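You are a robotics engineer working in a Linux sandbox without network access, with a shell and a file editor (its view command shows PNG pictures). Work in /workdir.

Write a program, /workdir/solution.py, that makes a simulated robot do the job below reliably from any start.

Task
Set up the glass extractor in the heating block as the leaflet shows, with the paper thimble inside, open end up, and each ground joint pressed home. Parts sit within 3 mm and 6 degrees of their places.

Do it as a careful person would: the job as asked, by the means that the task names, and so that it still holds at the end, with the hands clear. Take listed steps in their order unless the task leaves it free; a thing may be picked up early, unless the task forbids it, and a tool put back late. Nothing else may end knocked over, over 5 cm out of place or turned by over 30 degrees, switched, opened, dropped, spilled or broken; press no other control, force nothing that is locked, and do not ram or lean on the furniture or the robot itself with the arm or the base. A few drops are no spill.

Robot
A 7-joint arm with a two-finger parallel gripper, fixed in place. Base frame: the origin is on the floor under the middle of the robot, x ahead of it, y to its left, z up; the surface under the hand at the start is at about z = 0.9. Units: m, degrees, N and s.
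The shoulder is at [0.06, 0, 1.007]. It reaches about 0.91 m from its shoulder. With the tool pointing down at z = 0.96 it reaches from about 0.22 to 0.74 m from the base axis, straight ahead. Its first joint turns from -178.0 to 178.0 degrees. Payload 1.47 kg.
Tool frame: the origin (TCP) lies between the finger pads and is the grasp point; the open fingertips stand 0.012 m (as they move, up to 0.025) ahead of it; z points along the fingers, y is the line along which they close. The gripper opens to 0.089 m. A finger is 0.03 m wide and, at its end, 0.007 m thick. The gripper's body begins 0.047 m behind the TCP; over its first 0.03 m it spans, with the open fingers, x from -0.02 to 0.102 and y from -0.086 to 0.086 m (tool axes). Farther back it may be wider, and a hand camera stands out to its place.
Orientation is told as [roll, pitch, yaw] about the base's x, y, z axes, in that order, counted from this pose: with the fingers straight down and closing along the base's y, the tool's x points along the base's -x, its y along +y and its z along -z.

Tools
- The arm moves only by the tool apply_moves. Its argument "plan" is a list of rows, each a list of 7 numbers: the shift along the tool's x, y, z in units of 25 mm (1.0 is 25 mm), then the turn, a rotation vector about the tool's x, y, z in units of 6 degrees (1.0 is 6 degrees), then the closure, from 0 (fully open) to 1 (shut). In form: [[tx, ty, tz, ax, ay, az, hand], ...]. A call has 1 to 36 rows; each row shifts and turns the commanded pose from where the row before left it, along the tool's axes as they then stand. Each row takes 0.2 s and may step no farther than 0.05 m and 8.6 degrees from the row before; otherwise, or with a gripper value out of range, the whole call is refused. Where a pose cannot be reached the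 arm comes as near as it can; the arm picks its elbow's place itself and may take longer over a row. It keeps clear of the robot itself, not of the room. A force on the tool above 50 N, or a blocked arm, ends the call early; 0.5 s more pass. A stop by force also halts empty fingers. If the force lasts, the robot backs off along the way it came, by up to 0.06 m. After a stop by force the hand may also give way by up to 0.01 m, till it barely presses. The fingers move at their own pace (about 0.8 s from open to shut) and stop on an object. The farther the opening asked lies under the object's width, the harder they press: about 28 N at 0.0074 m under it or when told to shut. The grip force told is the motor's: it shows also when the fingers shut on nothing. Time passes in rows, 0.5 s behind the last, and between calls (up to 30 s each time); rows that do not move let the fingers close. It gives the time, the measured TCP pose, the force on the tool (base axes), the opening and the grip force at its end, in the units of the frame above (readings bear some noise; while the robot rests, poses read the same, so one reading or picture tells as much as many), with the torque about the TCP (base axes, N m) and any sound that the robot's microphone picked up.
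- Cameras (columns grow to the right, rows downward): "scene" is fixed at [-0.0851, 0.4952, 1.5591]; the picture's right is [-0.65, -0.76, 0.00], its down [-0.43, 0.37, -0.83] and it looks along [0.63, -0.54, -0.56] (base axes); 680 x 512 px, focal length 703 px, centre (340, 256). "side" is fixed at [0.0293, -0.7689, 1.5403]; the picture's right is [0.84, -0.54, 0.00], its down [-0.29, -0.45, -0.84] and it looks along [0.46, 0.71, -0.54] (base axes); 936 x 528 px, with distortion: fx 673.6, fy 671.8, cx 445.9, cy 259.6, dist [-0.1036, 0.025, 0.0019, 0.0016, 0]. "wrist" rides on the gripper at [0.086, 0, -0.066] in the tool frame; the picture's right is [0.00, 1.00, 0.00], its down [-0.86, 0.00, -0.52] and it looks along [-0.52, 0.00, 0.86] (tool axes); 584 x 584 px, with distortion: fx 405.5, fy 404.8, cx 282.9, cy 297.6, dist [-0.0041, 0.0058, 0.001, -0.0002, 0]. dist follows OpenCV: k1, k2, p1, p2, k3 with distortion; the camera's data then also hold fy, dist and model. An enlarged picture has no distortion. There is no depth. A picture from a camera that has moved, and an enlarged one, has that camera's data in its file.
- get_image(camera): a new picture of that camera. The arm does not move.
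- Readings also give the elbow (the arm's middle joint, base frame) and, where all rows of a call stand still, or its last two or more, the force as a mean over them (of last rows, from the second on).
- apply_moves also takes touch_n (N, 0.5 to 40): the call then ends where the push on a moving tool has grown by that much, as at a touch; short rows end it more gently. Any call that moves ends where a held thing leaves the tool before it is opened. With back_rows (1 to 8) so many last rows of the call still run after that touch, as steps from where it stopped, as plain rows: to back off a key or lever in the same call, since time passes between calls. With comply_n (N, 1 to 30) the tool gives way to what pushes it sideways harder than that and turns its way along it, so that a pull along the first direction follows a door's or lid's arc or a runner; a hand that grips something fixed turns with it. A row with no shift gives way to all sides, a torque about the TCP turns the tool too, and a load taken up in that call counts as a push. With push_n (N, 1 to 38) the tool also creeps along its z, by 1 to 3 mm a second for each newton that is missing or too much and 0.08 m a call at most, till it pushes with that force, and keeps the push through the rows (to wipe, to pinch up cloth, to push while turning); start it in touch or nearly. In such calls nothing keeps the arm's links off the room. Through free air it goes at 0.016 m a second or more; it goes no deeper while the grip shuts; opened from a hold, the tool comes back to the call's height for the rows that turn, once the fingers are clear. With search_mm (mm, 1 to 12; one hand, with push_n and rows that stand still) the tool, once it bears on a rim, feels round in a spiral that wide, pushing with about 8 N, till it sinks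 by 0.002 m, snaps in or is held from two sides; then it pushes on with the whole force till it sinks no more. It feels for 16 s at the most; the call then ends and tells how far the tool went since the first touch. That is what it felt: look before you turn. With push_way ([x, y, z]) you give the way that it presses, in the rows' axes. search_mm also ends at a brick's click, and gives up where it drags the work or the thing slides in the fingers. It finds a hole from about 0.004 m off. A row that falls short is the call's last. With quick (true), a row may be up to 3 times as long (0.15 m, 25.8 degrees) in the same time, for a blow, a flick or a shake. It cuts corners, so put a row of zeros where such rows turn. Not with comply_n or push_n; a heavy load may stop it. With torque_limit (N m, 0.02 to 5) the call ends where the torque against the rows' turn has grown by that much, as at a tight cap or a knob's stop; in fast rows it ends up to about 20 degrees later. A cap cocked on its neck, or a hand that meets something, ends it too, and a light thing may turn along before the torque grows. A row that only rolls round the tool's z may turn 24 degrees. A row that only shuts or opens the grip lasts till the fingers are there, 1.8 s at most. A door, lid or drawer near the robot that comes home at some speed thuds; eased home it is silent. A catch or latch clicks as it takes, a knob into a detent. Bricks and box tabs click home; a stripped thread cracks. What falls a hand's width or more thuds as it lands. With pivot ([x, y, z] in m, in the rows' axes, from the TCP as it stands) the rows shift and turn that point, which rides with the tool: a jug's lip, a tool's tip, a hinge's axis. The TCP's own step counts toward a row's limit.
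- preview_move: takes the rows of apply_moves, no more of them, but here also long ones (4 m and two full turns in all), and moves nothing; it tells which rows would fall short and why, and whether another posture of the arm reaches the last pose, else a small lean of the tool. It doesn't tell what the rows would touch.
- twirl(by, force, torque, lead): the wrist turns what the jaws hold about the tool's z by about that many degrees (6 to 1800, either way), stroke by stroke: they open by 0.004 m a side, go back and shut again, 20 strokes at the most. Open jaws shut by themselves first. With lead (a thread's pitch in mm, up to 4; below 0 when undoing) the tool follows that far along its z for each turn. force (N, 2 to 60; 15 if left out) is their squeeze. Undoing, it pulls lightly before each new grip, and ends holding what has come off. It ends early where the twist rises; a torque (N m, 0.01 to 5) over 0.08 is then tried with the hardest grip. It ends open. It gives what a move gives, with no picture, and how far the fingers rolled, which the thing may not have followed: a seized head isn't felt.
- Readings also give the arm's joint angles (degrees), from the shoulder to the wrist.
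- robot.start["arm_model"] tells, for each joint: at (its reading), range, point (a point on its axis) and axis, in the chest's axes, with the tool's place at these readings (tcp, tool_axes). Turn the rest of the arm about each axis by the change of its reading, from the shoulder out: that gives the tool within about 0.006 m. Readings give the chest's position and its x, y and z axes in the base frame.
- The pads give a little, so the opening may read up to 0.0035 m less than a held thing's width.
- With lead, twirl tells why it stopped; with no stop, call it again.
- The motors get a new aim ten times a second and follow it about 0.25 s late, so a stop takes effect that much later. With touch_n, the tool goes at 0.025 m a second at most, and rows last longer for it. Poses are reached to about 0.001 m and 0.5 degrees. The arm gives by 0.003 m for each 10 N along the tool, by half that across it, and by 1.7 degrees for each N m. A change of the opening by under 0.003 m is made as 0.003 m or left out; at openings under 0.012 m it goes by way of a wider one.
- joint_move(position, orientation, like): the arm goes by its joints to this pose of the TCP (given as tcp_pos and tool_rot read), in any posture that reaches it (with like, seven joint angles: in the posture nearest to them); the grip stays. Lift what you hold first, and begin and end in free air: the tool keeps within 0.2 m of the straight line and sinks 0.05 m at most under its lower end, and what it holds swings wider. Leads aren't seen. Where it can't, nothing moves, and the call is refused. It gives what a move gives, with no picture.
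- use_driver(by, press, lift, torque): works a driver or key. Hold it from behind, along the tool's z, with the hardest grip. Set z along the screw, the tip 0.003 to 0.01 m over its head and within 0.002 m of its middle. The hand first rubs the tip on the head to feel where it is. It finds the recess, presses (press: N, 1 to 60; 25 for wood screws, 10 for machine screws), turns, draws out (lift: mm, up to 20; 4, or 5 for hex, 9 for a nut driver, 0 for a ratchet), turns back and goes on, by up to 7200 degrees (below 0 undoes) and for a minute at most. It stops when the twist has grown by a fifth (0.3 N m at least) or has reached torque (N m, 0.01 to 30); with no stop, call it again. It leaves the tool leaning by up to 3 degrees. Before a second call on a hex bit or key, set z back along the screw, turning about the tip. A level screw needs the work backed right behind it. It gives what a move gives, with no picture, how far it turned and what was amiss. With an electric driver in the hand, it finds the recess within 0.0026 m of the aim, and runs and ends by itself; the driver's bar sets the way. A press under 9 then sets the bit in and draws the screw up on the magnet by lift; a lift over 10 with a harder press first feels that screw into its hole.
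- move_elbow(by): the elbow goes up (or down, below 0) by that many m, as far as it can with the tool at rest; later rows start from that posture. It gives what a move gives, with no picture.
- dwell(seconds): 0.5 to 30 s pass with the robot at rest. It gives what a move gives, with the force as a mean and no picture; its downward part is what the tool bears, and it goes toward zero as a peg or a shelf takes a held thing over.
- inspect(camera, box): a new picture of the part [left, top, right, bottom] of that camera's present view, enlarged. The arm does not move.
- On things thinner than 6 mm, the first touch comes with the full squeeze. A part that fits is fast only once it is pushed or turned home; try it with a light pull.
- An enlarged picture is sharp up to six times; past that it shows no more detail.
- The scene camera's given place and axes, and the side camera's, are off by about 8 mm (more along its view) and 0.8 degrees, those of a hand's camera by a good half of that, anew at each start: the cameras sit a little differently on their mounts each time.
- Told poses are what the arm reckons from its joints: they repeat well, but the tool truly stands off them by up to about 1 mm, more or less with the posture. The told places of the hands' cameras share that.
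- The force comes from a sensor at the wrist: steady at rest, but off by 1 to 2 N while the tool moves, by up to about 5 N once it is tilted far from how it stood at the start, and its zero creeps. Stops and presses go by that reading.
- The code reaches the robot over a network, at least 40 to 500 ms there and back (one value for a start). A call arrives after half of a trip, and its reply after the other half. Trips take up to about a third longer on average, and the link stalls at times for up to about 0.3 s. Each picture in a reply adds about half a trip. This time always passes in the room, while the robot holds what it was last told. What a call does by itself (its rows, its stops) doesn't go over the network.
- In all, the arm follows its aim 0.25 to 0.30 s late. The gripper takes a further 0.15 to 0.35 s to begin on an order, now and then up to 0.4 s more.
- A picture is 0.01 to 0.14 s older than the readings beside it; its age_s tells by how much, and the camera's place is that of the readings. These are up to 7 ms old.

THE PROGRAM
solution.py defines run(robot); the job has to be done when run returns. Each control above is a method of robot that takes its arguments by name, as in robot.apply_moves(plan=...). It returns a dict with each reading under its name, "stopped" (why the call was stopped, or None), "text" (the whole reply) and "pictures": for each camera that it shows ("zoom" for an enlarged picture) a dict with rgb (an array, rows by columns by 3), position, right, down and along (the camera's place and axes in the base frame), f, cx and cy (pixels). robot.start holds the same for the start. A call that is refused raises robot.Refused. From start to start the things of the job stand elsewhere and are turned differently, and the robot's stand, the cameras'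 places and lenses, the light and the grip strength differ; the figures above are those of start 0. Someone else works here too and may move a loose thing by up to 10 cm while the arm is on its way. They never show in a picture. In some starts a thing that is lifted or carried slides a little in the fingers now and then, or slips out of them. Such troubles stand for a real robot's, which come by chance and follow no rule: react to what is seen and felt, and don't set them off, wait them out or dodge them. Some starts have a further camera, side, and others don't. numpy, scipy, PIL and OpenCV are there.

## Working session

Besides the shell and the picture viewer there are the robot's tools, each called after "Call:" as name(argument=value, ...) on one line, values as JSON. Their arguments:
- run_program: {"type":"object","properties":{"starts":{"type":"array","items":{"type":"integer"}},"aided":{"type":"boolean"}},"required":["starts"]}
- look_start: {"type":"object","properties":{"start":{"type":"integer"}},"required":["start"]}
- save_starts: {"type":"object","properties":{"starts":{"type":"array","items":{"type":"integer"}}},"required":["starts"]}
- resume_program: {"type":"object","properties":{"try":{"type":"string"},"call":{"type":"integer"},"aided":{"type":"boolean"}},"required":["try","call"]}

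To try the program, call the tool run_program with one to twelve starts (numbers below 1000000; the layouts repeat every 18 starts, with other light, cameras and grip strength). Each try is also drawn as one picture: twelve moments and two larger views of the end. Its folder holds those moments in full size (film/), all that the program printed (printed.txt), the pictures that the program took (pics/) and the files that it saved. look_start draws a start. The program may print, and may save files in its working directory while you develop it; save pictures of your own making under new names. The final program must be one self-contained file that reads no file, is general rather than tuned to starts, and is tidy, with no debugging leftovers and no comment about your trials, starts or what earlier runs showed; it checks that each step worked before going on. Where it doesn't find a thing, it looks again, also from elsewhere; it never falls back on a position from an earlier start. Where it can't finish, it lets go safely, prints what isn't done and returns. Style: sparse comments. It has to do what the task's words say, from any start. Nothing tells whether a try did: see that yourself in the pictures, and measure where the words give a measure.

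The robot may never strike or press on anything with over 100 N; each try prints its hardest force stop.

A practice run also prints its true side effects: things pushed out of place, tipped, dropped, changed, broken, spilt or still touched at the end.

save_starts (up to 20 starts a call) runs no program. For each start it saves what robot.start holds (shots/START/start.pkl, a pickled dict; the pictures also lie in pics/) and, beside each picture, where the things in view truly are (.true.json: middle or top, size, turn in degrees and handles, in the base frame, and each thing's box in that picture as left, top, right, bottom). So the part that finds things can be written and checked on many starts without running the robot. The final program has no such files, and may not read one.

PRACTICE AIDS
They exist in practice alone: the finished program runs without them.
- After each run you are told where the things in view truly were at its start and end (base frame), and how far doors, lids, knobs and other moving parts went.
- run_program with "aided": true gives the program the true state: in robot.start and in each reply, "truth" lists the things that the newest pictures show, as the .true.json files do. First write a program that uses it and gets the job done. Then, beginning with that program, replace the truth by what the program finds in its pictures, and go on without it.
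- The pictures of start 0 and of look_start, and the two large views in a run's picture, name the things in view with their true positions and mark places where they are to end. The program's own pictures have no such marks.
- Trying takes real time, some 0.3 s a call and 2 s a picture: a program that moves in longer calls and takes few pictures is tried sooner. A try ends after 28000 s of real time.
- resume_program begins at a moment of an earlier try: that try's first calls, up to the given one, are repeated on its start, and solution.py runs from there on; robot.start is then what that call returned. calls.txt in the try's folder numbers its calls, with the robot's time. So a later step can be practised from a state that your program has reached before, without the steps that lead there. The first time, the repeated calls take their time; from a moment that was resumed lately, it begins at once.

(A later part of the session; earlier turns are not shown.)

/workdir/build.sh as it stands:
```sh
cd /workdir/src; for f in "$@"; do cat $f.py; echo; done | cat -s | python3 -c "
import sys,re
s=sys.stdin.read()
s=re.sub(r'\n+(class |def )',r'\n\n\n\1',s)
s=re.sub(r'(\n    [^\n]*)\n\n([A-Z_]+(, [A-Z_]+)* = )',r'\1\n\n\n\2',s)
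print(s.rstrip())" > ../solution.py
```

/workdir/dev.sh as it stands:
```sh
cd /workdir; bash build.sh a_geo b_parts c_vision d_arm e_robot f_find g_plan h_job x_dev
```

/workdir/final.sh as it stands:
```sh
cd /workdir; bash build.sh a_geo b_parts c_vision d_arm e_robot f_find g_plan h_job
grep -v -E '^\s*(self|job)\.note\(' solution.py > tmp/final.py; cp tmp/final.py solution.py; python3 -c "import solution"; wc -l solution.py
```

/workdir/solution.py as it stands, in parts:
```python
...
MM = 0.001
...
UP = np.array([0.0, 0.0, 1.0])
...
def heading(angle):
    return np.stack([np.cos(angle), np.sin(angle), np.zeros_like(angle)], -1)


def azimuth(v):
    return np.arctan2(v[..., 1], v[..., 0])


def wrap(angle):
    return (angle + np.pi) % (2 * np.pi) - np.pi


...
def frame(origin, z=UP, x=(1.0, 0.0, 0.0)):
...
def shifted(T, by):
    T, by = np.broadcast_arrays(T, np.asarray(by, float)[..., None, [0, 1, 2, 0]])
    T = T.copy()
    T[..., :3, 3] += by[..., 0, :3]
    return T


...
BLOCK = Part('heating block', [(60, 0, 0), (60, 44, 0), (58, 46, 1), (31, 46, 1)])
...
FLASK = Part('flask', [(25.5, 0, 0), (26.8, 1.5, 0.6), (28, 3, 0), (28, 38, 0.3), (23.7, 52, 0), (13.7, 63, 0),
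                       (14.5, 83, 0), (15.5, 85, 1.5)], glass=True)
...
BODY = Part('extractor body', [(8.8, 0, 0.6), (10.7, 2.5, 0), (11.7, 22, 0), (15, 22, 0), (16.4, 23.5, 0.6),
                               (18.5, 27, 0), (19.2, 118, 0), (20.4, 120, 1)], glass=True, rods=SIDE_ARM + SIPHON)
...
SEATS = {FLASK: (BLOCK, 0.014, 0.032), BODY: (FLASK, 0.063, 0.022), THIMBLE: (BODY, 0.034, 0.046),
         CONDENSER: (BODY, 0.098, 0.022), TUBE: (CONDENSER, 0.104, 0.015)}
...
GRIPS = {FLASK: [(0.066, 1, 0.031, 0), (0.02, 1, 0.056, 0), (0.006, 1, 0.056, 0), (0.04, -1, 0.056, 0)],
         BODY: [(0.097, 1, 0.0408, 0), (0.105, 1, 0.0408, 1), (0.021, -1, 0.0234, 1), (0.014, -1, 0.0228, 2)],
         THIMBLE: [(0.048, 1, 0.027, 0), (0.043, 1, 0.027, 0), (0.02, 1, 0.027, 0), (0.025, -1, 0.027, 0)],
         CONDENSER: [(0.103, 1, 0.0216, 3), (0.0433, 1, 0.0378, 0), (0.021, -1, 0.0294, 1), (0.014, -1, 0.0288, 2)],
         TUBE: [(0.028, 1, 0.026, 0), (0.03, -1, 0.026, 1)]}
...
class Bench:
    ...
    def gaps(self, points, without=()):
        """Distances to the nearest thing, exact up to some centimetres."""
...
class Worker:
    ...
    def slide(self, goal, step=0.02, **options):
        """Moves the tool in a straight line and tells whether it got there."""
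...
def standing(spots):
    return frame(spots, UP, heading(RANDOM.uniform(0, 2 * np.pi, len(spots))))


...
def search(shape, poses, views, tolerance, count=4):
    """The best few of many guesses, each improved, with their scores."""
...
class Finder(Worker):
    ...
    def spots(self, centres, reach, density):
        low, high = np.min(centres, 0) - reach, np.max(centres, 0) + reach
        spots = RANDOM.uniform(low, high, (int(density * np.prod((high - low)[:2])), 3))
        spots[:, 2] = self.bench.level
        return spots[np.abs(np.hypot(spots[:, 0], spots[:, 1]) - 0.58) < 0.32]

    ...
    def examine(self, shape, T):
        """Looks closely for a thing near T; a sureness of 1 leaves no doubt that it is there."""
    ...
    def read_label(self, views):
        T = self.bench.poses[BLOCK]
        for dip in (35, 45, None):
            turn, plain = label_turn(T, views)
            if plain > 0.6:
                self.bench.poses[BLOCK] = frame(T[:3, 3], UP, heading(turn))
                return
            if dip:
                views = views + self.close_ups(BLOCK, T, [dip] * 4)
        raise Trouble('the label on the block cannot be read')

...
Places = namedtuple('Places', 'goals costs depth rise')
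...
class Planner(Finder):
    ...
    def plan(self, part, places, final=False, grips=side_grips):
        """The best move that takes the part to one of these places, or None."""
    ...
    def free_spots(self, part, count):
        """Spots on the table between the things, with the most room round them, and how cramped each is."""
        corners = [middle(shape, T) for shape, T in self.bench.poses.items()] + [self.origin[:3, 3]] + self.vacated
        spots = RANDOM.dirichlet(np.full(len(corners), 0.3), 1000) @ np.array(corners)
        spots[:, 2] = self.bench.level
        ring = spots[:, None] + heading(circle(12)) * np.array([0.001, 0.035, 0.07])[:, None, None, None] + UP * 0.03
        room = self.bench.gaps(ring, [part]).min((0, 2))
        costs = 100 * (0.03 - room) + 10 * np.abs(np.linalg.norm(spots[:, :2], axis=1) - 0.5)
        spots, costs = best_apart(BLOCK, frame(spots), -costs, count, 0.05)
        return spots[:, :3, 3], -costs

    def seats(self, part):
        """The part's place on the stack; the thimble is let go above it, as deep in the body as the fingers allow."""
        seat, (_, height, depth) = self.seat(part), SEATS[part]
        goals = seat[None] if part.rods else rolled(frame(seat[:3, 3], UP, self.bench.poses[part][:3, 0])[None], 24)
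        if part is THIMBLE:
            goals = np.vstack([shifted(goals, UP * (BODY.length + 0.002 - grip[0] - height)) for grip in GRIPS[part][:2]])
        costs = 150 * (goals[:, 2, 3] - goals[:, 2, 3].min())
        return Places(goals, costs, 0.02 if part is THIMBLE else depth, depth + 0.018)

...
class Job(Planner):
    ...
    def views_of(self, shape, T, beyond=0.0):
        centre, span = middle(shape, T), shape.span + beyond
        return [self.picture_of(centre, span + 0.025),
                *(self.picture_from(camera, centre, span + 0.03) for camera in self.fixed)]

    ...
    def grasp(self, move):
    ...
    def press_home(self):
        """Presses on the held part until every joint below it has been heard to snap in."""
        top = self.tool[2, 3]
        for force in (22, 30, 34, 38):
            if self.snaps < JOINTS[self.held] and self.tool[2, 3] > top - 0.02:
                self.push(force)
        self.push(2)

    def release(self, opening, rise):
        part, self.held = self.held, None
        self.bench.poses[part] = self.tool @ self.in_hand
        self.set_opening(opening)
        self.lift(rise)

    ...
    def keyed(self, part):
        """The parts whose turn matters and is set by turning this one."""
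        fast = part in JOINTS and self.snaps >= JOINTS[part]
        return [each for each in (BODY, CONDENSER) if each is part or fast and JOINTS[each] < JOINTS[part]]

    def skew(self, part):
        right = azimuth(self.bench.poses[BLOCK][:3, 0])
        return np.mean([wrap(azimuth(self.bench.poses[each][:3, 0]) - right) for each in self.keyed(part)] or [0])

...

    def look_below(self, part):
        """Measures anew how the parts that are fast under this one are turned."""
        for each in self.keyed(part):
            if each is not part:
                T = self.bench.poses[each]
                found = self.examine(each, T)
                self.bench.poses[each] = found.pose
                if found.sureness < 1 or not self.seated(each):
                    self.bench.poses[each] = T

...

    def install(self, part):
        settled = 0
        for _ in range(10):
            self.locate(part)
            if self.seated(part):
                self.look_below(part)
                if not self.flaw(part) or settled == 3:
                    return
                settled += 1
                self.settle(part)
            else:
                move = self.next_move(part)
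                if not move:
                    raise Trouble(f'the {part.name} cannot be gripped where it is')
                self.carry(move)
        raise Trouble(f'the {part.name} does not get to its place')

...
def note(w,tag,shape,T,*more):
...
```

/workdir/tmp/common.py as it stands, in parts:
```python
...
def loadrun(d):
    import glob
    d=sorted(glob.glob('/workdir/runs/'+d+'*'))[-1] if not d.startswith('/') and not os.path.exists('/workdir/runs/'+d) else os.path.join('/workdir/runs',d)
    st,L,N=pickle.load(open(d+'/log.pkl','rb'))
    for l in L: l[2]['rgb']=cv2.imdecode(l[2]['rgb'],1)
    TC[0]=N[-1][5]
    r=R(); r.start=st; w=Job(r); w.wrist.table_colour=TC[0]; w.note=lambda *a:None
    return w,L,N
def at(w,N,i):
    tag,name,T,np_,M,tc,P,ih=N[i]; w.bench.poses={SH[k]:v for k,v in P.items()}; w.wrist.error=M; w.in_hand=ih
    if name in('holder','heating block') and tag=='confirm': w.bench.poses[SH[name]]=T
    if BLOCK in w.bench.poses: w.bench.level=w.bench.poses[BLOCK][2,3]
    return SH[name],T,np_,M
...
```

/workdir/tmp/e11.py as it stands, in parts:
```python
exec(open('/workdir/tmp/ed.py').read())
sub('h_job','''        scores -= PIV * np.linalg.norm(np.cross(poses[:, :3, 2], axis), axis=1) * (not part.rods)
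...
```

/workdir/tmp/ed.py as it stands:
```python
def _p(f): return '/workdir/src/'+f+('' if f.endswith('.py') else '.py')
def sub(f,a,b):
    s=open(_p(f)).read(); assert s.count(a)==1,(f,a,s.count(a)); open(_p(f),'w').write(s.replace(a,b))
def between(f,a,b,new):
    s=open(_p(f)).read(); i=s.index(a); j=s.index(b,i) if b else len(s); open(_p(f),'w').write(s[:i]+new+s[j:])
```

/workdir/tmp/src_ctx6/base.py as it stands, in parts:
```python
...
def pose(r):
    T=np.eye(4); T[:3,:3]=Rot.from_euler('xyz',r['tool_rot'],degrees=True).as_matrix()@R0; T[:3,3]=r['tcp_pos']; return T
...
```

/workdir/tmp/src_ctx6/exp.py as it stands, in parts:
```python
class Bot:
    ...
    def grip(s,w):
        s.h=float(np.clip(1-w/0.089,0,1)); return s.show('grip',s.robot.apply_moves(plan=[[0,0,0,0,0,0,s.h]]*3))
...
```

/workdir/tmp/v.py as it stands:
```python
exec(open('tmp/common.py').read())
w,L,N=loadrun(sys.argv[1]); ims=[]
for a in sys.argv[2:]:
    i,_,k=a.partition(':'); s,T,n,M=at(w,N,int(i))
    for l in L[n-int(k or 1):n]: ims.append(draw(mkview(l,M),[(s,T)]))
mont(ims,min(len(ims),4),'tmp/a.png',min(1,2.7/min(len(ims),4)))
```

Call:
run_program(starts=[2,5,13,16], aided=true)

```text
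start 2: the program ran to its end; ended at 911 s after 505 calls; force stops 0; side effects: none; picture: runs/032_start2/film.png
truly, at the start (base frame, m): heating block middle [0.469, -0.04, 0.923], turned -84.0 degrees; extraction flask middle [0.552, 0.178, 0.942], turned 158.0 degrees; paper thimble middle [0.609, 0.048, 0.93], turned 4.0 degrees; extractor body middle [0.681, -0.066, 0.918], turned 8.0 degrees; coil condenser middle [0.69, -0.261, 0.915], turned -14.0 degrees; drying tube middle [0.595, -0.239, 0.948], turned -90.0 degrees; glassware holder middle [0.595, -0.159, 0.918], turned -90.0 degrees
truly, at the end (base frame, m): heating block middle [0.469, -0.04, 0.923], turned -84.0 degrees; extraction flask middle [0.468, -0.04, 0.956], turned 178.0 degrees; paper thimble middle [0.466, -0.041, 1.041], turned -12.0 degrees; extractor body middle [0.468, -0.044, 1.037], turned -84.0 degrees; coil condenser middle [0.48, -0.039, 1.135], turned -83.0 degrees; drying tube middle [0.468, -0.04, 1.207], turned -75.0 degrees
truly, parts that move: jet pump knob turns from 0 (shut) to 180 (open) degrees: 0 at the start, 0 to 0 on the way, 0 at the end
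Setback: the heating block is no longer in its place.
The extractor is set up.

start 5: the program ran to its end; ended at 867 s after 523 calls; force stops 0; side effects: none; picture: runs/032_start5/film.png
truly, at the start (base frame, m): heating block middle [0.411, -0.041, 0.923], turned 151.0 degrees; extraction flask middle [0.548, -0.099, 0.942], turned -138.0 degrees; paper thimble middle [0.457, 0.121, 0.93], turned 85.0 degrees; extractor body middle [0.38, -0.384, 0.918], turned 156.0 degrees; coil condenser middle [0.364, -0.235, 0.915], turned 118.0 degrees; drying tube middle [0.527, -0.408, 0.948], turned -100.0 degrees
truly, at the end (base frame, m): heating block middle [0.411, -0.041, 0.923], turned 151.0 degrees; extraction flask middle [0.411, -0.041, 0.956], turned -12.0 degrees; paper thimble middle [0.41, -0.042, 1.041], turned 63.0 degrees; extractor body middle [0.408, -0.04, 1.037], turned 152.0 degrees; coil condenser middle [0.405, -0.052, 1.135], turned 152.0 degrees; drying tube middle [0.411, -0.041, 1.207], turned -68.0 degrees
truly, parts that move: jet pump knob turns from 0 (shut) to 180 (open) degrees: 0 at the start, 0 to 0 on the way, 0 at the end
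Setback: the heating block is no longer in its place.
The extractor is set up.

start 13: the program ran to its end; ended at 847 s after 551 calls; force stops 0; side effects: none; picture: runs/032_start13/film.png
truly, at the start (base frame, m): heating block middle [0.472, 0.169, 0.923], turned 10.0 degrees; extraction flask middle [0.574, 0.31, 0.942], turned 86.0 degrees; paper thimble middle [0.491, 0.298, 0.93], turned 27.0 degrees; extractor body middle [0.572, -0.28, 0.918], turned 61.0 degrees; coil condenser middle [0.541, 0.015, 0.915], turned -143.0 degrees; drying tube middle [0.553, -0.195, 0.948], turned -69.0 degrees; glassware holder middle [0.524, -0.12, 0.918], turned -69.0 degrees
truly, at the end (base frame, m): heating block middle [0.472, 0.169, 0.923], turned 10.0 degrees; extraction flask middle [0.472, 0.169, 0.956], turned 24.0 degrees; paper thimble middle [0.472, 0.17, 1.041], turned 13.0 degrees; extractor body middle [0.476, 0.17, 1.037], turned 10.0 degrees; coil condenser middle [0.47, 0.182, 1.135], turned 10.0 degrees; drying tube middle [0.472, 0.169, 1.207], turned -24.0 degrees
truly, parts that move: jet pump knob turns from 0 (shut) to 180 (open) degrees: 0 at the start, 0 to 0 on the way, 0 at the end
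Setback: the heating block is no longer in its place.
The extractor is set up.

start 16: the program ran to its end; ended at 1204 s after 688 calls; force stops 0; side effects: none; picture: runs/032_start16/film.png
truly, at the start (base frame, m): heating block middle [0.571, 0.134, 0.923], turned 169.0 degrees; extraction flask middle [0.542, 0.268, 0.942], turned -25.0 degrees; paper thimble middle [0.412, 0.108, 0.93], turned 155.0 degrees; extractor body middle [0.438, -0.008, 0.918], turned -74.0 degrees; coil condenser middle [0.654, -0.165, 0.915], turned -13.0 degrees; drying tube middle [0.55, -0.21, 0.948], turned -90.0 degrees; glassware holder middle [0.55, -0.13, 0.918], turned -90.0 degrees
truly, at the end (base frame, m): heating block middle [0.601, 0.182, 0.923], turned 168.0 degrees; extraction flask middle [0.601, 0.182, 0.956], turned 71.0 degrees; paper thimble middle [0.599, 0.182, 1.041], turned -165.0 degrees; extractor body middle [0.597, 0.183, 1.037], turned 168.0 degrees; coil condenser middle [0.598, 0.17, 1.135], turned 168.0 degrees; drying tube middle [0.601, 0.182, 1.207], turned -6.0 degrees
Setback: the heating block is no longer in its place.
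Setback: the label on the block cannot be read.
Setback: the extractor body slipped out of the fingers.
The extractor is set up.
```

```bash
cd /workdir; for d in runs/032_*; do echo == $d; grep -n -E "block|FAKE|trouble" $d/log.txt | grep -v -E "survey|align|calibrated" | cut -c1-170; awk '/FAKE turn/{f=1} f' $d/log.txt | cut -c1-150 | tail -22; done
```

```text
== runs/032_start13
21:FAKE [67.7 30.1  0. ]
25:22 t197 p64 block block e[-0.3 -0.2 -0.1] dyaw -67.1 tilt 0.0/0 [ 5.4  0.9 -0.7 -0.7] [ 74.4  85.7 105.2  80. ]
26:23 t197 p64 trouble block  the heating block is no longer in its place
29:26 t219 p69 confirm block e[27.  16.4 -0.1] dyaw -0.5 tilt 0.0/0 0.29
30:27 t226 p71 confirm block e[ 0.1 -0.2 -0.1] dyaw -67.1 tilt 0.0/0 2.64
40:36 t309 p91 block block e[-0.2 -0.2 -0.1] dyaw 42.9 tilt 0.0/0 [ 5.6 -0.1 -0.9 -1. ] [ 0.3 28.6 91.6 86. ]
98:FAKE turn
FAKE turn
83 t706 p168 confirm tube e[ 0.7  0.4 -0.6] tilt 0.0/0 1.77
84 t730 p172 confirm body e[ 0.7  0.3 -0.1] dyaw 1.1 tilt 0.0/0 0.90
85 t755 p176 confirm condenser e[-0.1 -0.3 -0.6] dyaw 0.2 tilt 0.0/0 1.99
86 t755 p176 move tube  a15^ s55 w26 c1.2 to [0.473 0.168 1.179]
87 t761 p177 hover tube e[ 0.7  0.4 -0.6] tilt 0.0/0 0.50
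   #504 z 1.2351 F [-0.1, 1.4, -0.7] M [-0.17, -0.01, -0.06] w 0.0255 28.10
88 t784 p179 confirm tube e[ 0.7  0.4 -0.6] tilt 0.0/0 1.86
89 t815 p183 confirm body e[ 0.5 -0.5 -0.1] dyaw 0.4 tilt 0.0/0 1.47
90 t836 p187 confirm condenser e[ 0.6 -0.3 -0.6] dyaw -0.3 tilt 0.0/0 1.82
peak MB 343 cpu 180
== runs/032_start16
17:FAKE [ 19.9 -34.9   0. ]
21:18 t166 p42 block block e[0.7 1.5 0.5] dyaw -59.1 tilt 0.0/0 [7.4 0.6 0. ] [ 40.8 143.9 145.4]
22:19 t166 p42 trouble block  the heating block is no longer in its place
28:25 t214 p53 confirm block e[ 19.8 -22.2   0.5] dyaw 0.5 tilt 0.0/0 0.12
29:26 t222 p55 confirm block e[0.4 0.8 0.5] dyaw -59.1 tilt 0.0/0 2.55
30:27 t256 p63 trouble block  the label on the block cannot be read
31:28 t264 p65 confirm block e[-15.7 -22.8   0.5] dyaw -58.1 tilt 0.0/0 0.07
32:29 t280 p81 candidate block e[2.1 0.8 0.5] dyaw -9.8 tilt 0.0/0 0.67 [6.7 1.4 1.3 1.3]
33:30 t297 p83 confirm block e[1.  0.6 0.5] dyaw -9.8 tilt 0.0/0 2.72
43:39 t397 p103 block block e[0.6 0.5 0.5] dyaw -90.3 tilt 0.0/0 [7.2 1.8] [  0.4 169.3]
59:52 t502 p122 trouble block  the extractor body slipped out of the fingers
60:53 t515 p124 confirm block e[1.2 0.3 0.5] dyaw 0.5 tilt 0.0/0 2.26
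118:FAKE turn
FAKE turn
99 t1045 p206 confirm tube e[ 0.9  0.2 -0. ] tilt 0.0/0 1.75
100 t1083 p210 confirm body e[-0.4  1.   0.5] dyaw 0.5 tilt 0.0/0 1.21
101 t1107 p214 confirm condenser e[ 0.1  0.4 -0. ] dyaw -0.1 tilt 0.0/0 1.74
102 t1107 p214 move tube  a30^ s57 w26 c1.4 to [0.602 0.181 1.179]
103 t1113 p215 hover tube e[ 0.9  0.2 -0. ] tilt 0.0/0 0.34
   #642 z 1.2373 F [-0.3, -0.1, 0.3] M [0.08, 0.07, 0.06] w 0.0255 27.50
104 t1134 p217 confirm tube e[ 0.4  0.1 -0. ] tilt 0.0/0 1.76
105 t1169 p221 confirm body e[0.5 0.2 0.5] dyaw 0.7 tilt 0.0/0 1.32
106 t1193 p225 confirm condenser e[ 0.8 -0.  -0. ] dyaw -0.4 tilt 0.0/0 1.86
   #686 touch_n=10 z 1.2902 F [-0.2, -0.2, 0.0] M [0.0, 0.0, 0.01] w 0.0888 0.10 out of reach, approached as far as the arm can: row 4 (row 4: the arm
peak MB 304 cpu 176
== runs/032_start2
17:FAKE [-42.7 -78.9   0. ]
21:18 t150 p42 block block e[-0.   0.1  0.3] dyaw -176.0 tilt 0.0/0 [7.3 2.5] [ 89.9 113. ]
22:19 t150 p42 trouble block  the heating block is no longer in its place
25:22 t180 p47 confirm block e[-49.4 -72.7   0.3] dyaw -0.0 tilt 0.0/0 -0.44
26:23 t189 p49 confirm block e[ 0.1 -0.1  0.3] dyaw -176.0 tilt 0.0/0 2.37
36:32 t274 p69 block block e[ 0.1 -0.8  0.3] dyaw -143.5 tilt 0.0/0 [ 5.7  1.6  0.8 -0.3] [ 0.7 29.5 29.4 86.2]
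94:FAKE turn
FAKE turn
79 t748 p146 confirm tube e[-0.2 -0.1 -0.2] tilt 0.0/0 1.70
80 t782 p150 confirm body e[-0.1 -1.3  0.3] dyaw -2.4 tilt 0.0/0 1.12
81 t806 p154 confirm condenser e[ 0.8 -0.8 -0.2] dyaw 0.6 tilt 0.0/0 1.46
82 t806 p154 move tube  a15^ s55 w26 c1.2 to [ 0.468 -0.04   1.179]
83 t813 p155 hover tube e[-0.2 -0.1 -0.2] tilt 0.0/0 0.37
   #458 z 1.2349 F [-0.5, 0.1, -0.7] M [-0.06, -0.09, -0.05] w 0.0261 27.60
84 t840 p157 confirm tube e[-0.2 -0.5 -0.2] tilt 0.0/0 1.77
85 t872 p161 confirm body e[0.7 7.  0.3] dyaw 172.4 tilt 0.0/0 0.97
86 t902 p165 confirm condenser e[ 0.4 -0.  -0.2] dyaw -0.2 tilt 0.0/0 1.80
peak MB 298 cpu 152
== runs/032_start5
17:FAKE [-29.9  -6.2   0. ]
21:18 t154 p42 block block e[ 0.6  0.2 -0. ] dyaw 122.9 tilt 0.0/0 [ 6.  -0.1 -0.5 -0.6] [ 30.8 114.1  59.5  42.8]
22:19 t154 p42 trouble block  the heating block is no longer in its place
25:22 t179 p47 confirm block e[ 0.3  0.4 -0. ] dyaw 0.0 tilt 0.0/0 1.86
26:23 t186 p49 confirm block e[ 0.3  0.3 -0. ] dyaw 0.0 tilt 0.0/0 2.06
36:32 t268 p69 block block e[-0.1  0.1 -0. ] dyaw -152.1 tilt 0.0/0 [ 5.2  1.   0.4 -0.2] [  0.4  28.9  20.5 140.1]
97:FAKE turn
FAKE turn
82 t748 p167 confirm tube e[-0.2  0.1 -0.5] tilt 0.0/0 1.79
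83 t766 p171 confirm body e[ 0.2  0.5 -0. ] dyaw -2.3 tilt 0.0/0 1.09
84 t781 p175 confirm condenser e[ 0.8 -0.1 -0.5] dyaw 0.3 tilt 0.0/0 1.70
85 t781 p175 move tube  a0v s52 w26 c1.2 to [ 0.412 -0.041  1.179]
86 t792 p176 hover tube e[-0.2  0.1 -0.5] tilt 0.0/0 0.37
   #482 z 1.2321 F [0.2, 0.2, -0.4] M [-0.03, 0.05, 0.03] w 0.0257 27.90
87 t813 p178 confirm tube e[ 0.6 -0.8 -0.5] tilt 0.0/0 1.79
88 t831 p182 confirm body e[ 0.7  0.3 -0. ] dyaw -1.3 tilt 0.0/0 1.17
89 t858 p186 confirm condenser e[ 1.  -0.6 -0.5] dyaw 1.3 tilt 0.0/0 1.59
peak MB 345 cpu 186
```

```bash
cd /workdir; for d in runs/032_*; do echo == $d; grep -E "confirm (body|condenser)|move (tube|cond)" $d/log.txt | awk '/move condenser.*\] *$/{n++} {print}' | tail -16 | grep -E "confirm body" | cut -c1-100; done; sed -n 17,34p runs/032_start16/log.txt | cut -c1-170; python3 tmp/v.py 032_start16 26:2 27:8 28:2
```

```text
== runs/032_start13
51 t430 p117 confirm body e[ 0.4  0.5 -0.1] dyaw 0.0 tilt 0.0/0 2.65
74 t630 p157 confirm body e[-0.9  0.3 -0.1] dyaw 0.3 tilt 0.0/0 1.51
84 t730 p172 confirm body e[ 0.7  0.3 -0.1] dyaw 1.1 tilt 0.0/0 0.90
89 t815 p183 confirm body e[ 0.5 -0.5 -0.1] dyaw 0.4 tilt 0.0/0 1.47
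== runs/032_start16
67 t712 p155 confirm body e[0.4 0.1 0.5] dyaw 0.0 tilt 0.0/0 2.62
90 t958 p195 confirm body e[ 0.  -0.6  0.5] dyaw -0.1 tilt 0.0/0 1.53
100 t1083 p210 confirm body e[-0.4  1.   0.5] dyaw 0.5 tilt 0.0/0 1.21
105 t1169 p221 confirm body e[0.5 0.2 0.5] dyaw 0.7 tilt 0.0/0 1.32
== runs/032_start2
47 t418 p95 confirm body e[ 0.2 -0.7  0.3] dyaw -0.1 tilt 0.0/0 2.21
70 t650 p135 confirm body e[ 0.1 -0.4  0.3] dyaw -0.6 tilt 0.0/0 1.58
80 t782 p150 confirm body e[-0.1 -1.3  0.3] dyaw -2.4 tilt 0.0/0 1.12
85 t872 p161 confirm body e[0.7 7.  0.3] dyaw 172.4 tilt 0.0/0 0.97
== runs/032_start5
49 t450 p113 confirm body e[ 0.5 -0.5 -0. ] dyaw -0.2 tilt 0.0/0 2.21
73 t663 p156 confirm body e[ 0.2 -0.  -0. ] dyaw -0.4 tilt 0.0/0 1.28
83 t766 p171 confirm body e[ 0.2  0.5 -0. ] dyaw -2.3 tilt 0.0/0 1.09
88 t831 p182 confirm body e[ 0.7  0.3 -0. ] dyaw -1.3 tilt 0.0/0 1.17
FAKE [ 19.9 -34.9   0. ]
16 t141 p38 move flask  a0v s90 w31 c1.3 to [0.591 0.1   0.914]
17 t153 p39 hover flask e[ 1. -0.  1.] tilt 0.0/0 0.47
   #77 z 0.9910 F [-0.2, -0.2, 0.2] M [0.02, -0.02, -0.01] w 0.0304 27.20
18 t166 p42 block block e[0.7 1.5 0.5] dyaw -59.1 tilt 0.0/0 [7.4 0.6 0. ] [ 40.8 143.9 145.4]
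19 t166 p42 trouble block  the heating block is no longer in its place
20 t174 p45 held flask e[ 1.  -0.6  0.9] tilt 0.3/1 0.55 0.53 [-0.1  0.1  0.2] [-0.5  0.   1. ] [ 0.  -0.1  0. ]
21 t179 p45 lower flask  29.40 [0. 0. 0.]
22 t191 p48 held flask e[-0.1  1.1  0.2] tilt 1.7/1 0.24 0.63 [-0.4 -0.3  0.9] [-1.5 -1.6  6.4] [-1.   0.9 -0. ]
23 t195 p51 held flask e[1.7 0.6 0.5] tilt 0.5/1 0.61 0.61 [ 0.2  0.2 -0.2] [-0.3  0.9  0.1] [ 0.1 -0.4 -0. ]
24 t200 p51 lower flask  -0.09 [0. 0. 0.]
25 t214 p53 confirm block e[ 19.8 -22.2   0.5] dyaw 0.5 tilt 0.0/0 0.12
26 t222 p55 confirm block e[0.4 0.8 0.5] dyaw -59.1 tilt 0.0/0 2.55
27 t256 p63 trouble block  the label on the block cannot be read
28 t264 p65 confirm block e[-15.7 -22.8   0.5] dyaw -58.1 tilt 0.0/0 0.07
29 t280 p81 candidate block e[2.1 0.8 0.5] dyaw -9.8 tilt 0.0/0 0.67 [6.7 1.4 1.3 1.3]
30 t297 p83 confirm block e[1.  0.6 0.5] dyaw -9.8 tilt 0.0/0 2.72
31 t326 p89 confirm holder e[1.2 0.7 0.5] dyaw -0.0 tilt 0.0/0 2.00
```

View /workdir/tmp/a.png

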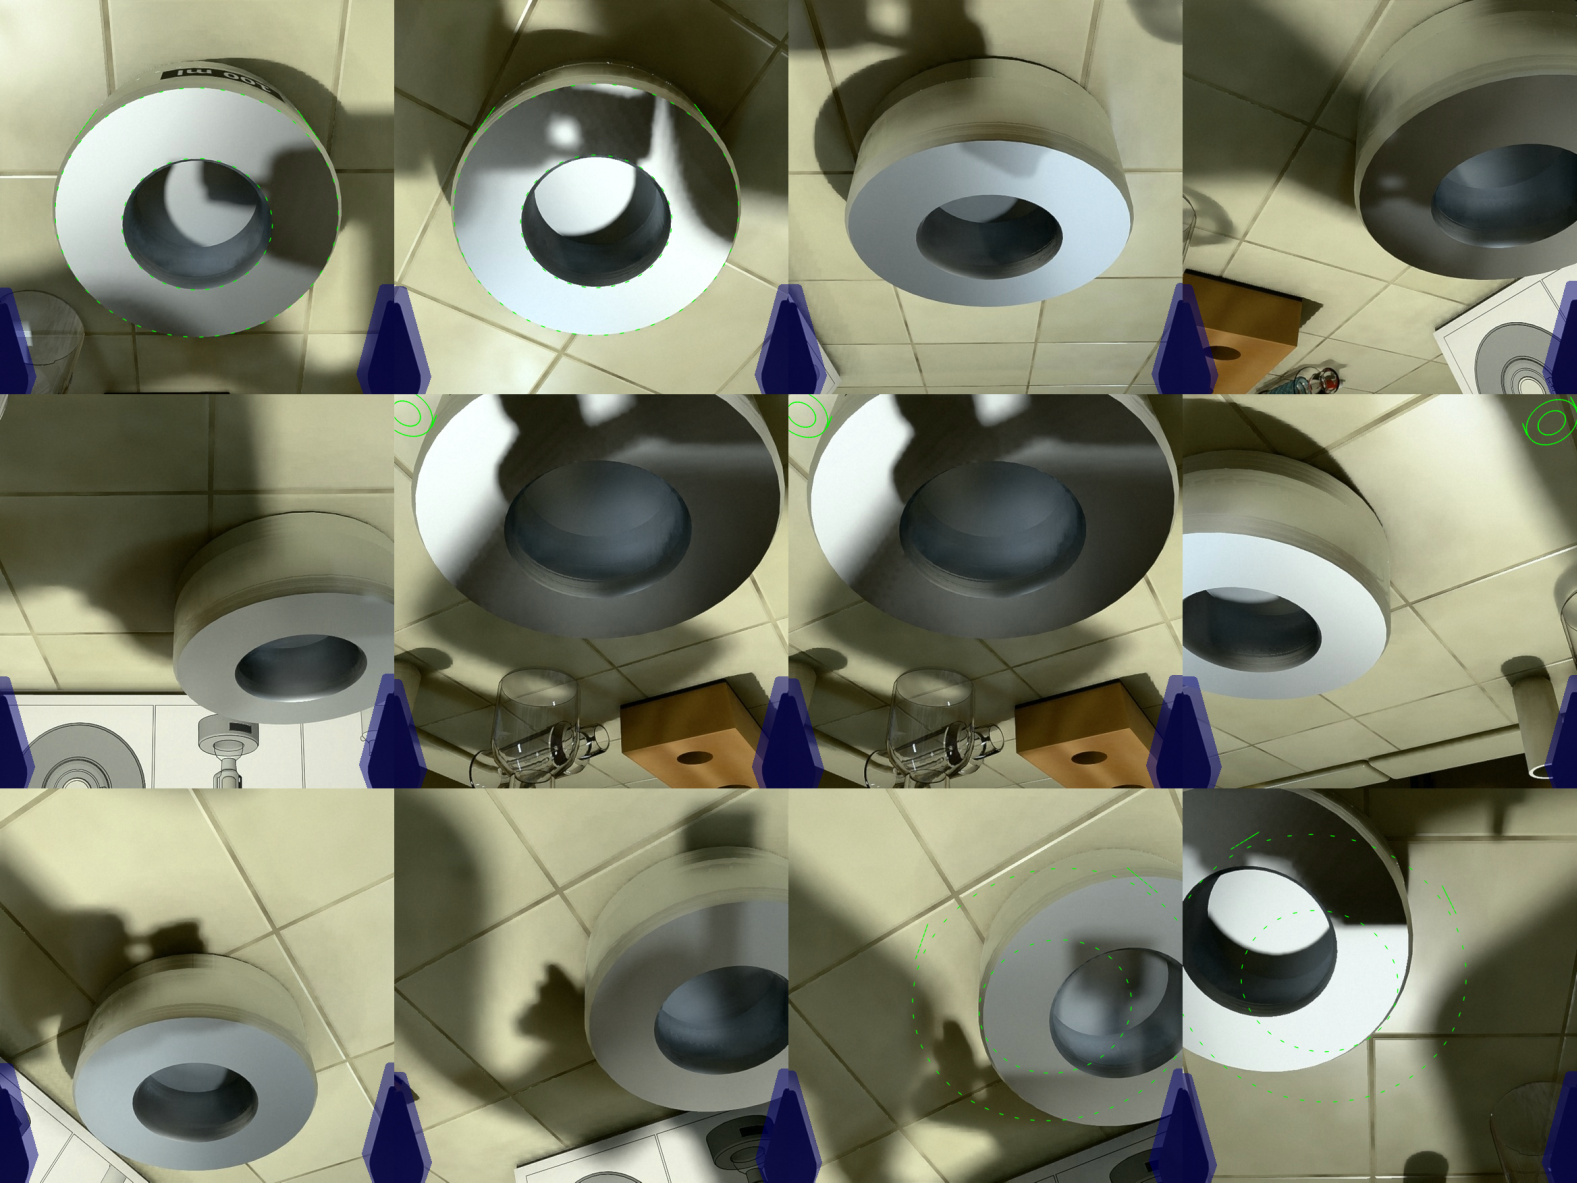

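```bash
cd /workdir; cat > tmp/t86.py <<'EOF'
exec(open('tmp/common.py').read())
w,L,N=loadrun('032_start16')
for i in(18,20,21,22,23,24): print(i,N[i][0],N[i][2][:3,3]*1000, N[i][2][:3,2])
print({k:(v[:3,3]*1000).round() for k,v in N[21][6].items()})
print({k:np.round(t['centre'],3).tolist() for k,t in L[47][3].items()})
EOF
python3 tmp/t86.py; python3 tmp/v.py 032_start16 20:3 22:3 23:3
```

```text
18 block [571.7  135.54 900.46] [0. 0. 1.]
20 held [497.88 -26.82 945.36] [0.   0.01 1.  ]
21 lower [499.11 -28.65 929.86] [-0.  0.  1.]
22 held [478.93  43.27 951.72] [-0.02  0.02  1.  ]
23 held [478.7   46.01 945.96] [ 0.   -0.01  1.  ]
24 lower [477.57  45.01 900.37] [ 0.01 -0.    1.  ]
{'heating block': array([591., 100., 900.]), 'leaflet': array([798., 206., 900.]), 'holder': array([ 551., -129.,  900.]), 'extractor body': array([496.,  13., 920.]), 'condenser': array([ 630., -220.,  920.]), 'thimble': array([413., 109., 900.]), 'drying tube': array([ 551., -209.,  921.])}
{'heating block': [0.571, 0.134, 0.923], 'extraction flask': [0.478, 0.043, 0.994], 'paper thimble': [0.412, 0.108, 0.93], 'extractor body': [0.438, -0.008, 0.918], 'coil condenser': [0.654, -0.165, 0.915], 'drying tube': [0.55, -0.21, 0.948], 'glassware holder': [0.55, -0.13, 0.918], 'filter head': [0.785, -0.551, 1.143], 'leaflet': [0.798, 0.202, 1.033], 'filter flask': [0.792, -0.551, 1.02], 'latex tubing': [1.0, -0.386, 1.072]}
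```

View /workdir/tmp/a.png

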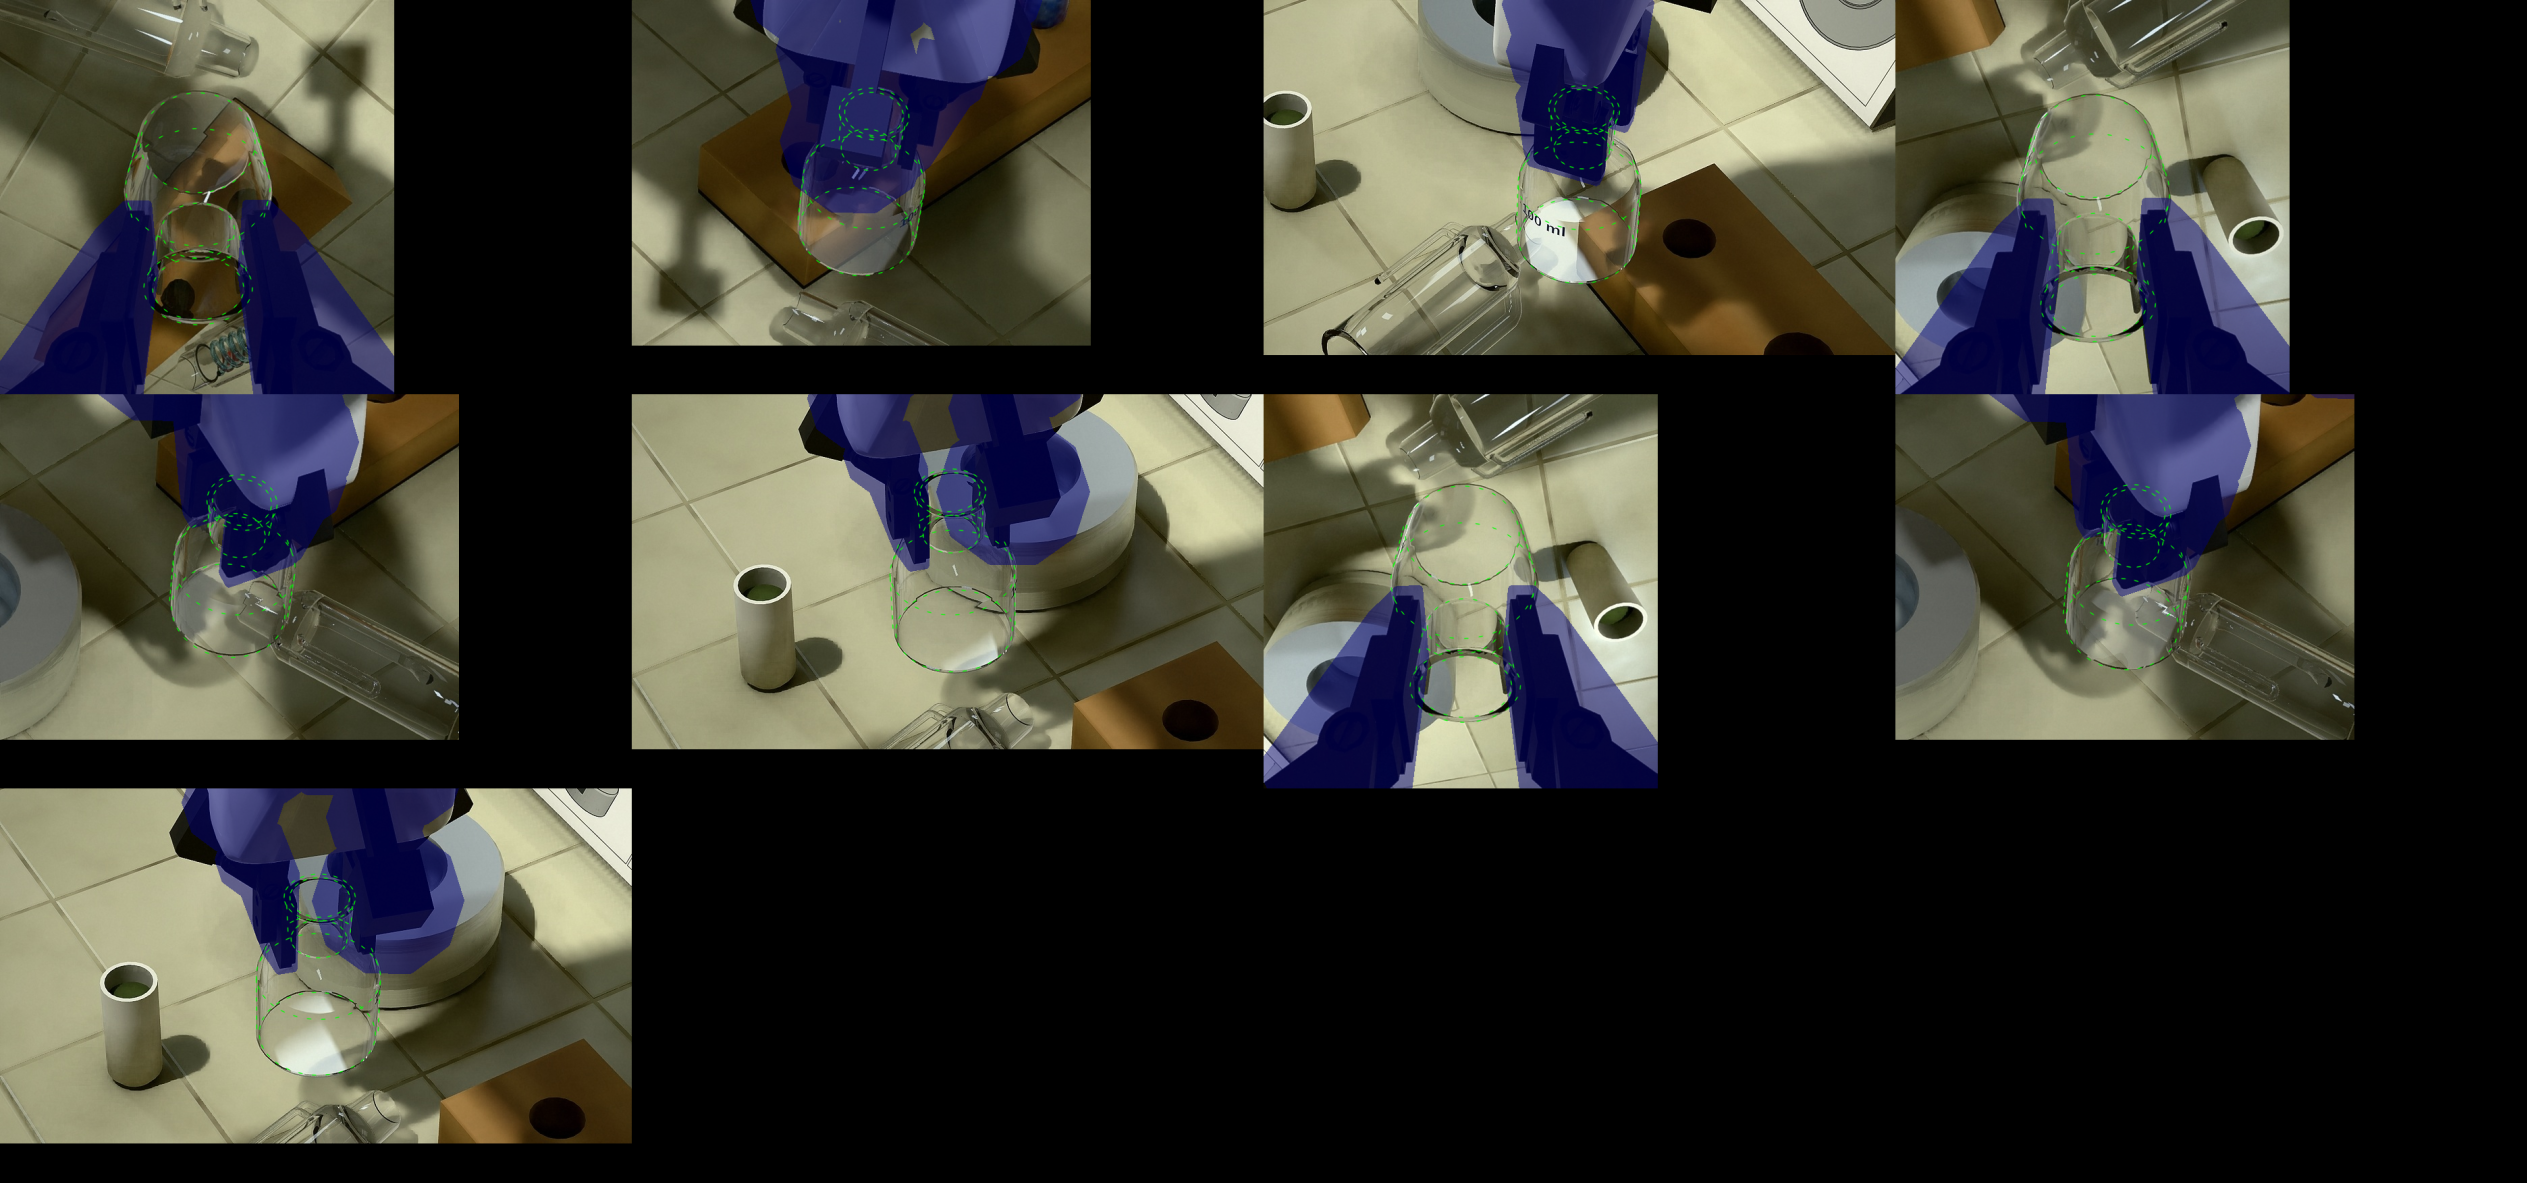

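```bash
cd /workdir; python3 - <<'EOF'
exec(open('/workdir/tmp/ed.py').read())
sub('g_plan','''        room = self.bench.gaps(ring, [part]).min((0, 2))
        costs = 100 * (0.03 - room) + 10''','''        room = self.bench.gaps(ring, [part]).min(2)
        costs = [300, 200, 100] @ (0.03 - room) + 10''')
between('h_job',"    def look_below(","    def install(",'''    def turned(self, part, angle):
        """The poses of a seated part and of all that is fast to it, after a turn about the stack's axis."""
        return {each: self.bench.poses[each] @ frame(0.0, UP, heading(angle)) for each in [part, *self.keyed(part)]}

    def look_below(self, part):
        """Measures anew how the part that is fast under this one is turned, as it may have crept round."""
        base = SEATS[part][0]
        if base in self.keyed(part):
            T = self.bench.poses[base]
            found = self.examine(base, T)
            self.bench.poses[base] = T
            crept = wrap(azimuth(found.pose[:3, 0]) - azimuth(T[:3, 0]))
            if found.sureness >= 1 and abs(crept) < np.radians(15):
                self.bench.poses.update(self.turned(base, crept))

    def settle(self, part):
        """Turns a seated part right and presses it home."""
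        goals = self.turned(part, -self.skew(part))
        move = self.plan(part, Places(goals[part][None], np.zeros(1), 0.0, 0.05))
        if move:
            self.note('move', part, move.goal, move)
            self.grasp(move)
            self.slide(shifted(move.goal @ move.grip, UP * MM), step=0.0003)
            self.press_home()
            self.release(move.opening, move.rise)
            self.bench.poses.update(goals)

''')
sub('h_job','''        T = self.bench.poses[BLOCK]
        poses, scores = search(BLOCK, standing(self.spots([T[:3, 3]], 0.11, 1e5)), self.views_of(BLOCK, T, 0.07), 5 * MM)
''','''        T = self.bench.poses[BLOCK]
        views = self.views_of(BLOCK, T, 0.07)
        poses, scores = search(BLOCK, standing(self.spots([T[:3, 3]], 0.11, 1e5)), views, 5 * MM)
''')
sub('g_plan','''            goals = np.vstack([shifted(goals, UP * (BODY.length + 0.002 - grip[0] - height)) for grip in GRIPS[part][:2]])
''','''            heights = [BODY.length + 0.002 - grip[0] - height for grip in GRIPS[part][:2]]
            goals = np.vstack([shifted(goals, UP * above) for above in heights])
''')
EOF
cat > tmp/t87.py <<'EOF'
exec(open('tmp/common.py').read())
w,L,N=loadrun('032_start16'); at(w,N,20); w.bench.ghosts=[(BLOCK,N[18][2])]; w.origin=N[17][2]; w.vacated=[N[17][2][:3,3]]
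print(*w.free_spots(FLASK,5),sep='\n')
EOF
python3 tmp/t87.py; bash final.sh; awk 'length>120' solution.py; python3 -m pyflakes solution.py 2>&1 | head; bash dev.sh
```

```text
[[ 0.54  0.26  0.9 ]
 [ 0.64  0.23  0.9 ]
 [ 0.47  0.08  0.9 ]
 [ 0.66 -0.03  0.9 ]
 [ 0.47  0.14  0.9 ]]
[3.95 6.83 7.05 7.92 8.66]
1687 solution.py
python3.13: No module named pyflakes
```

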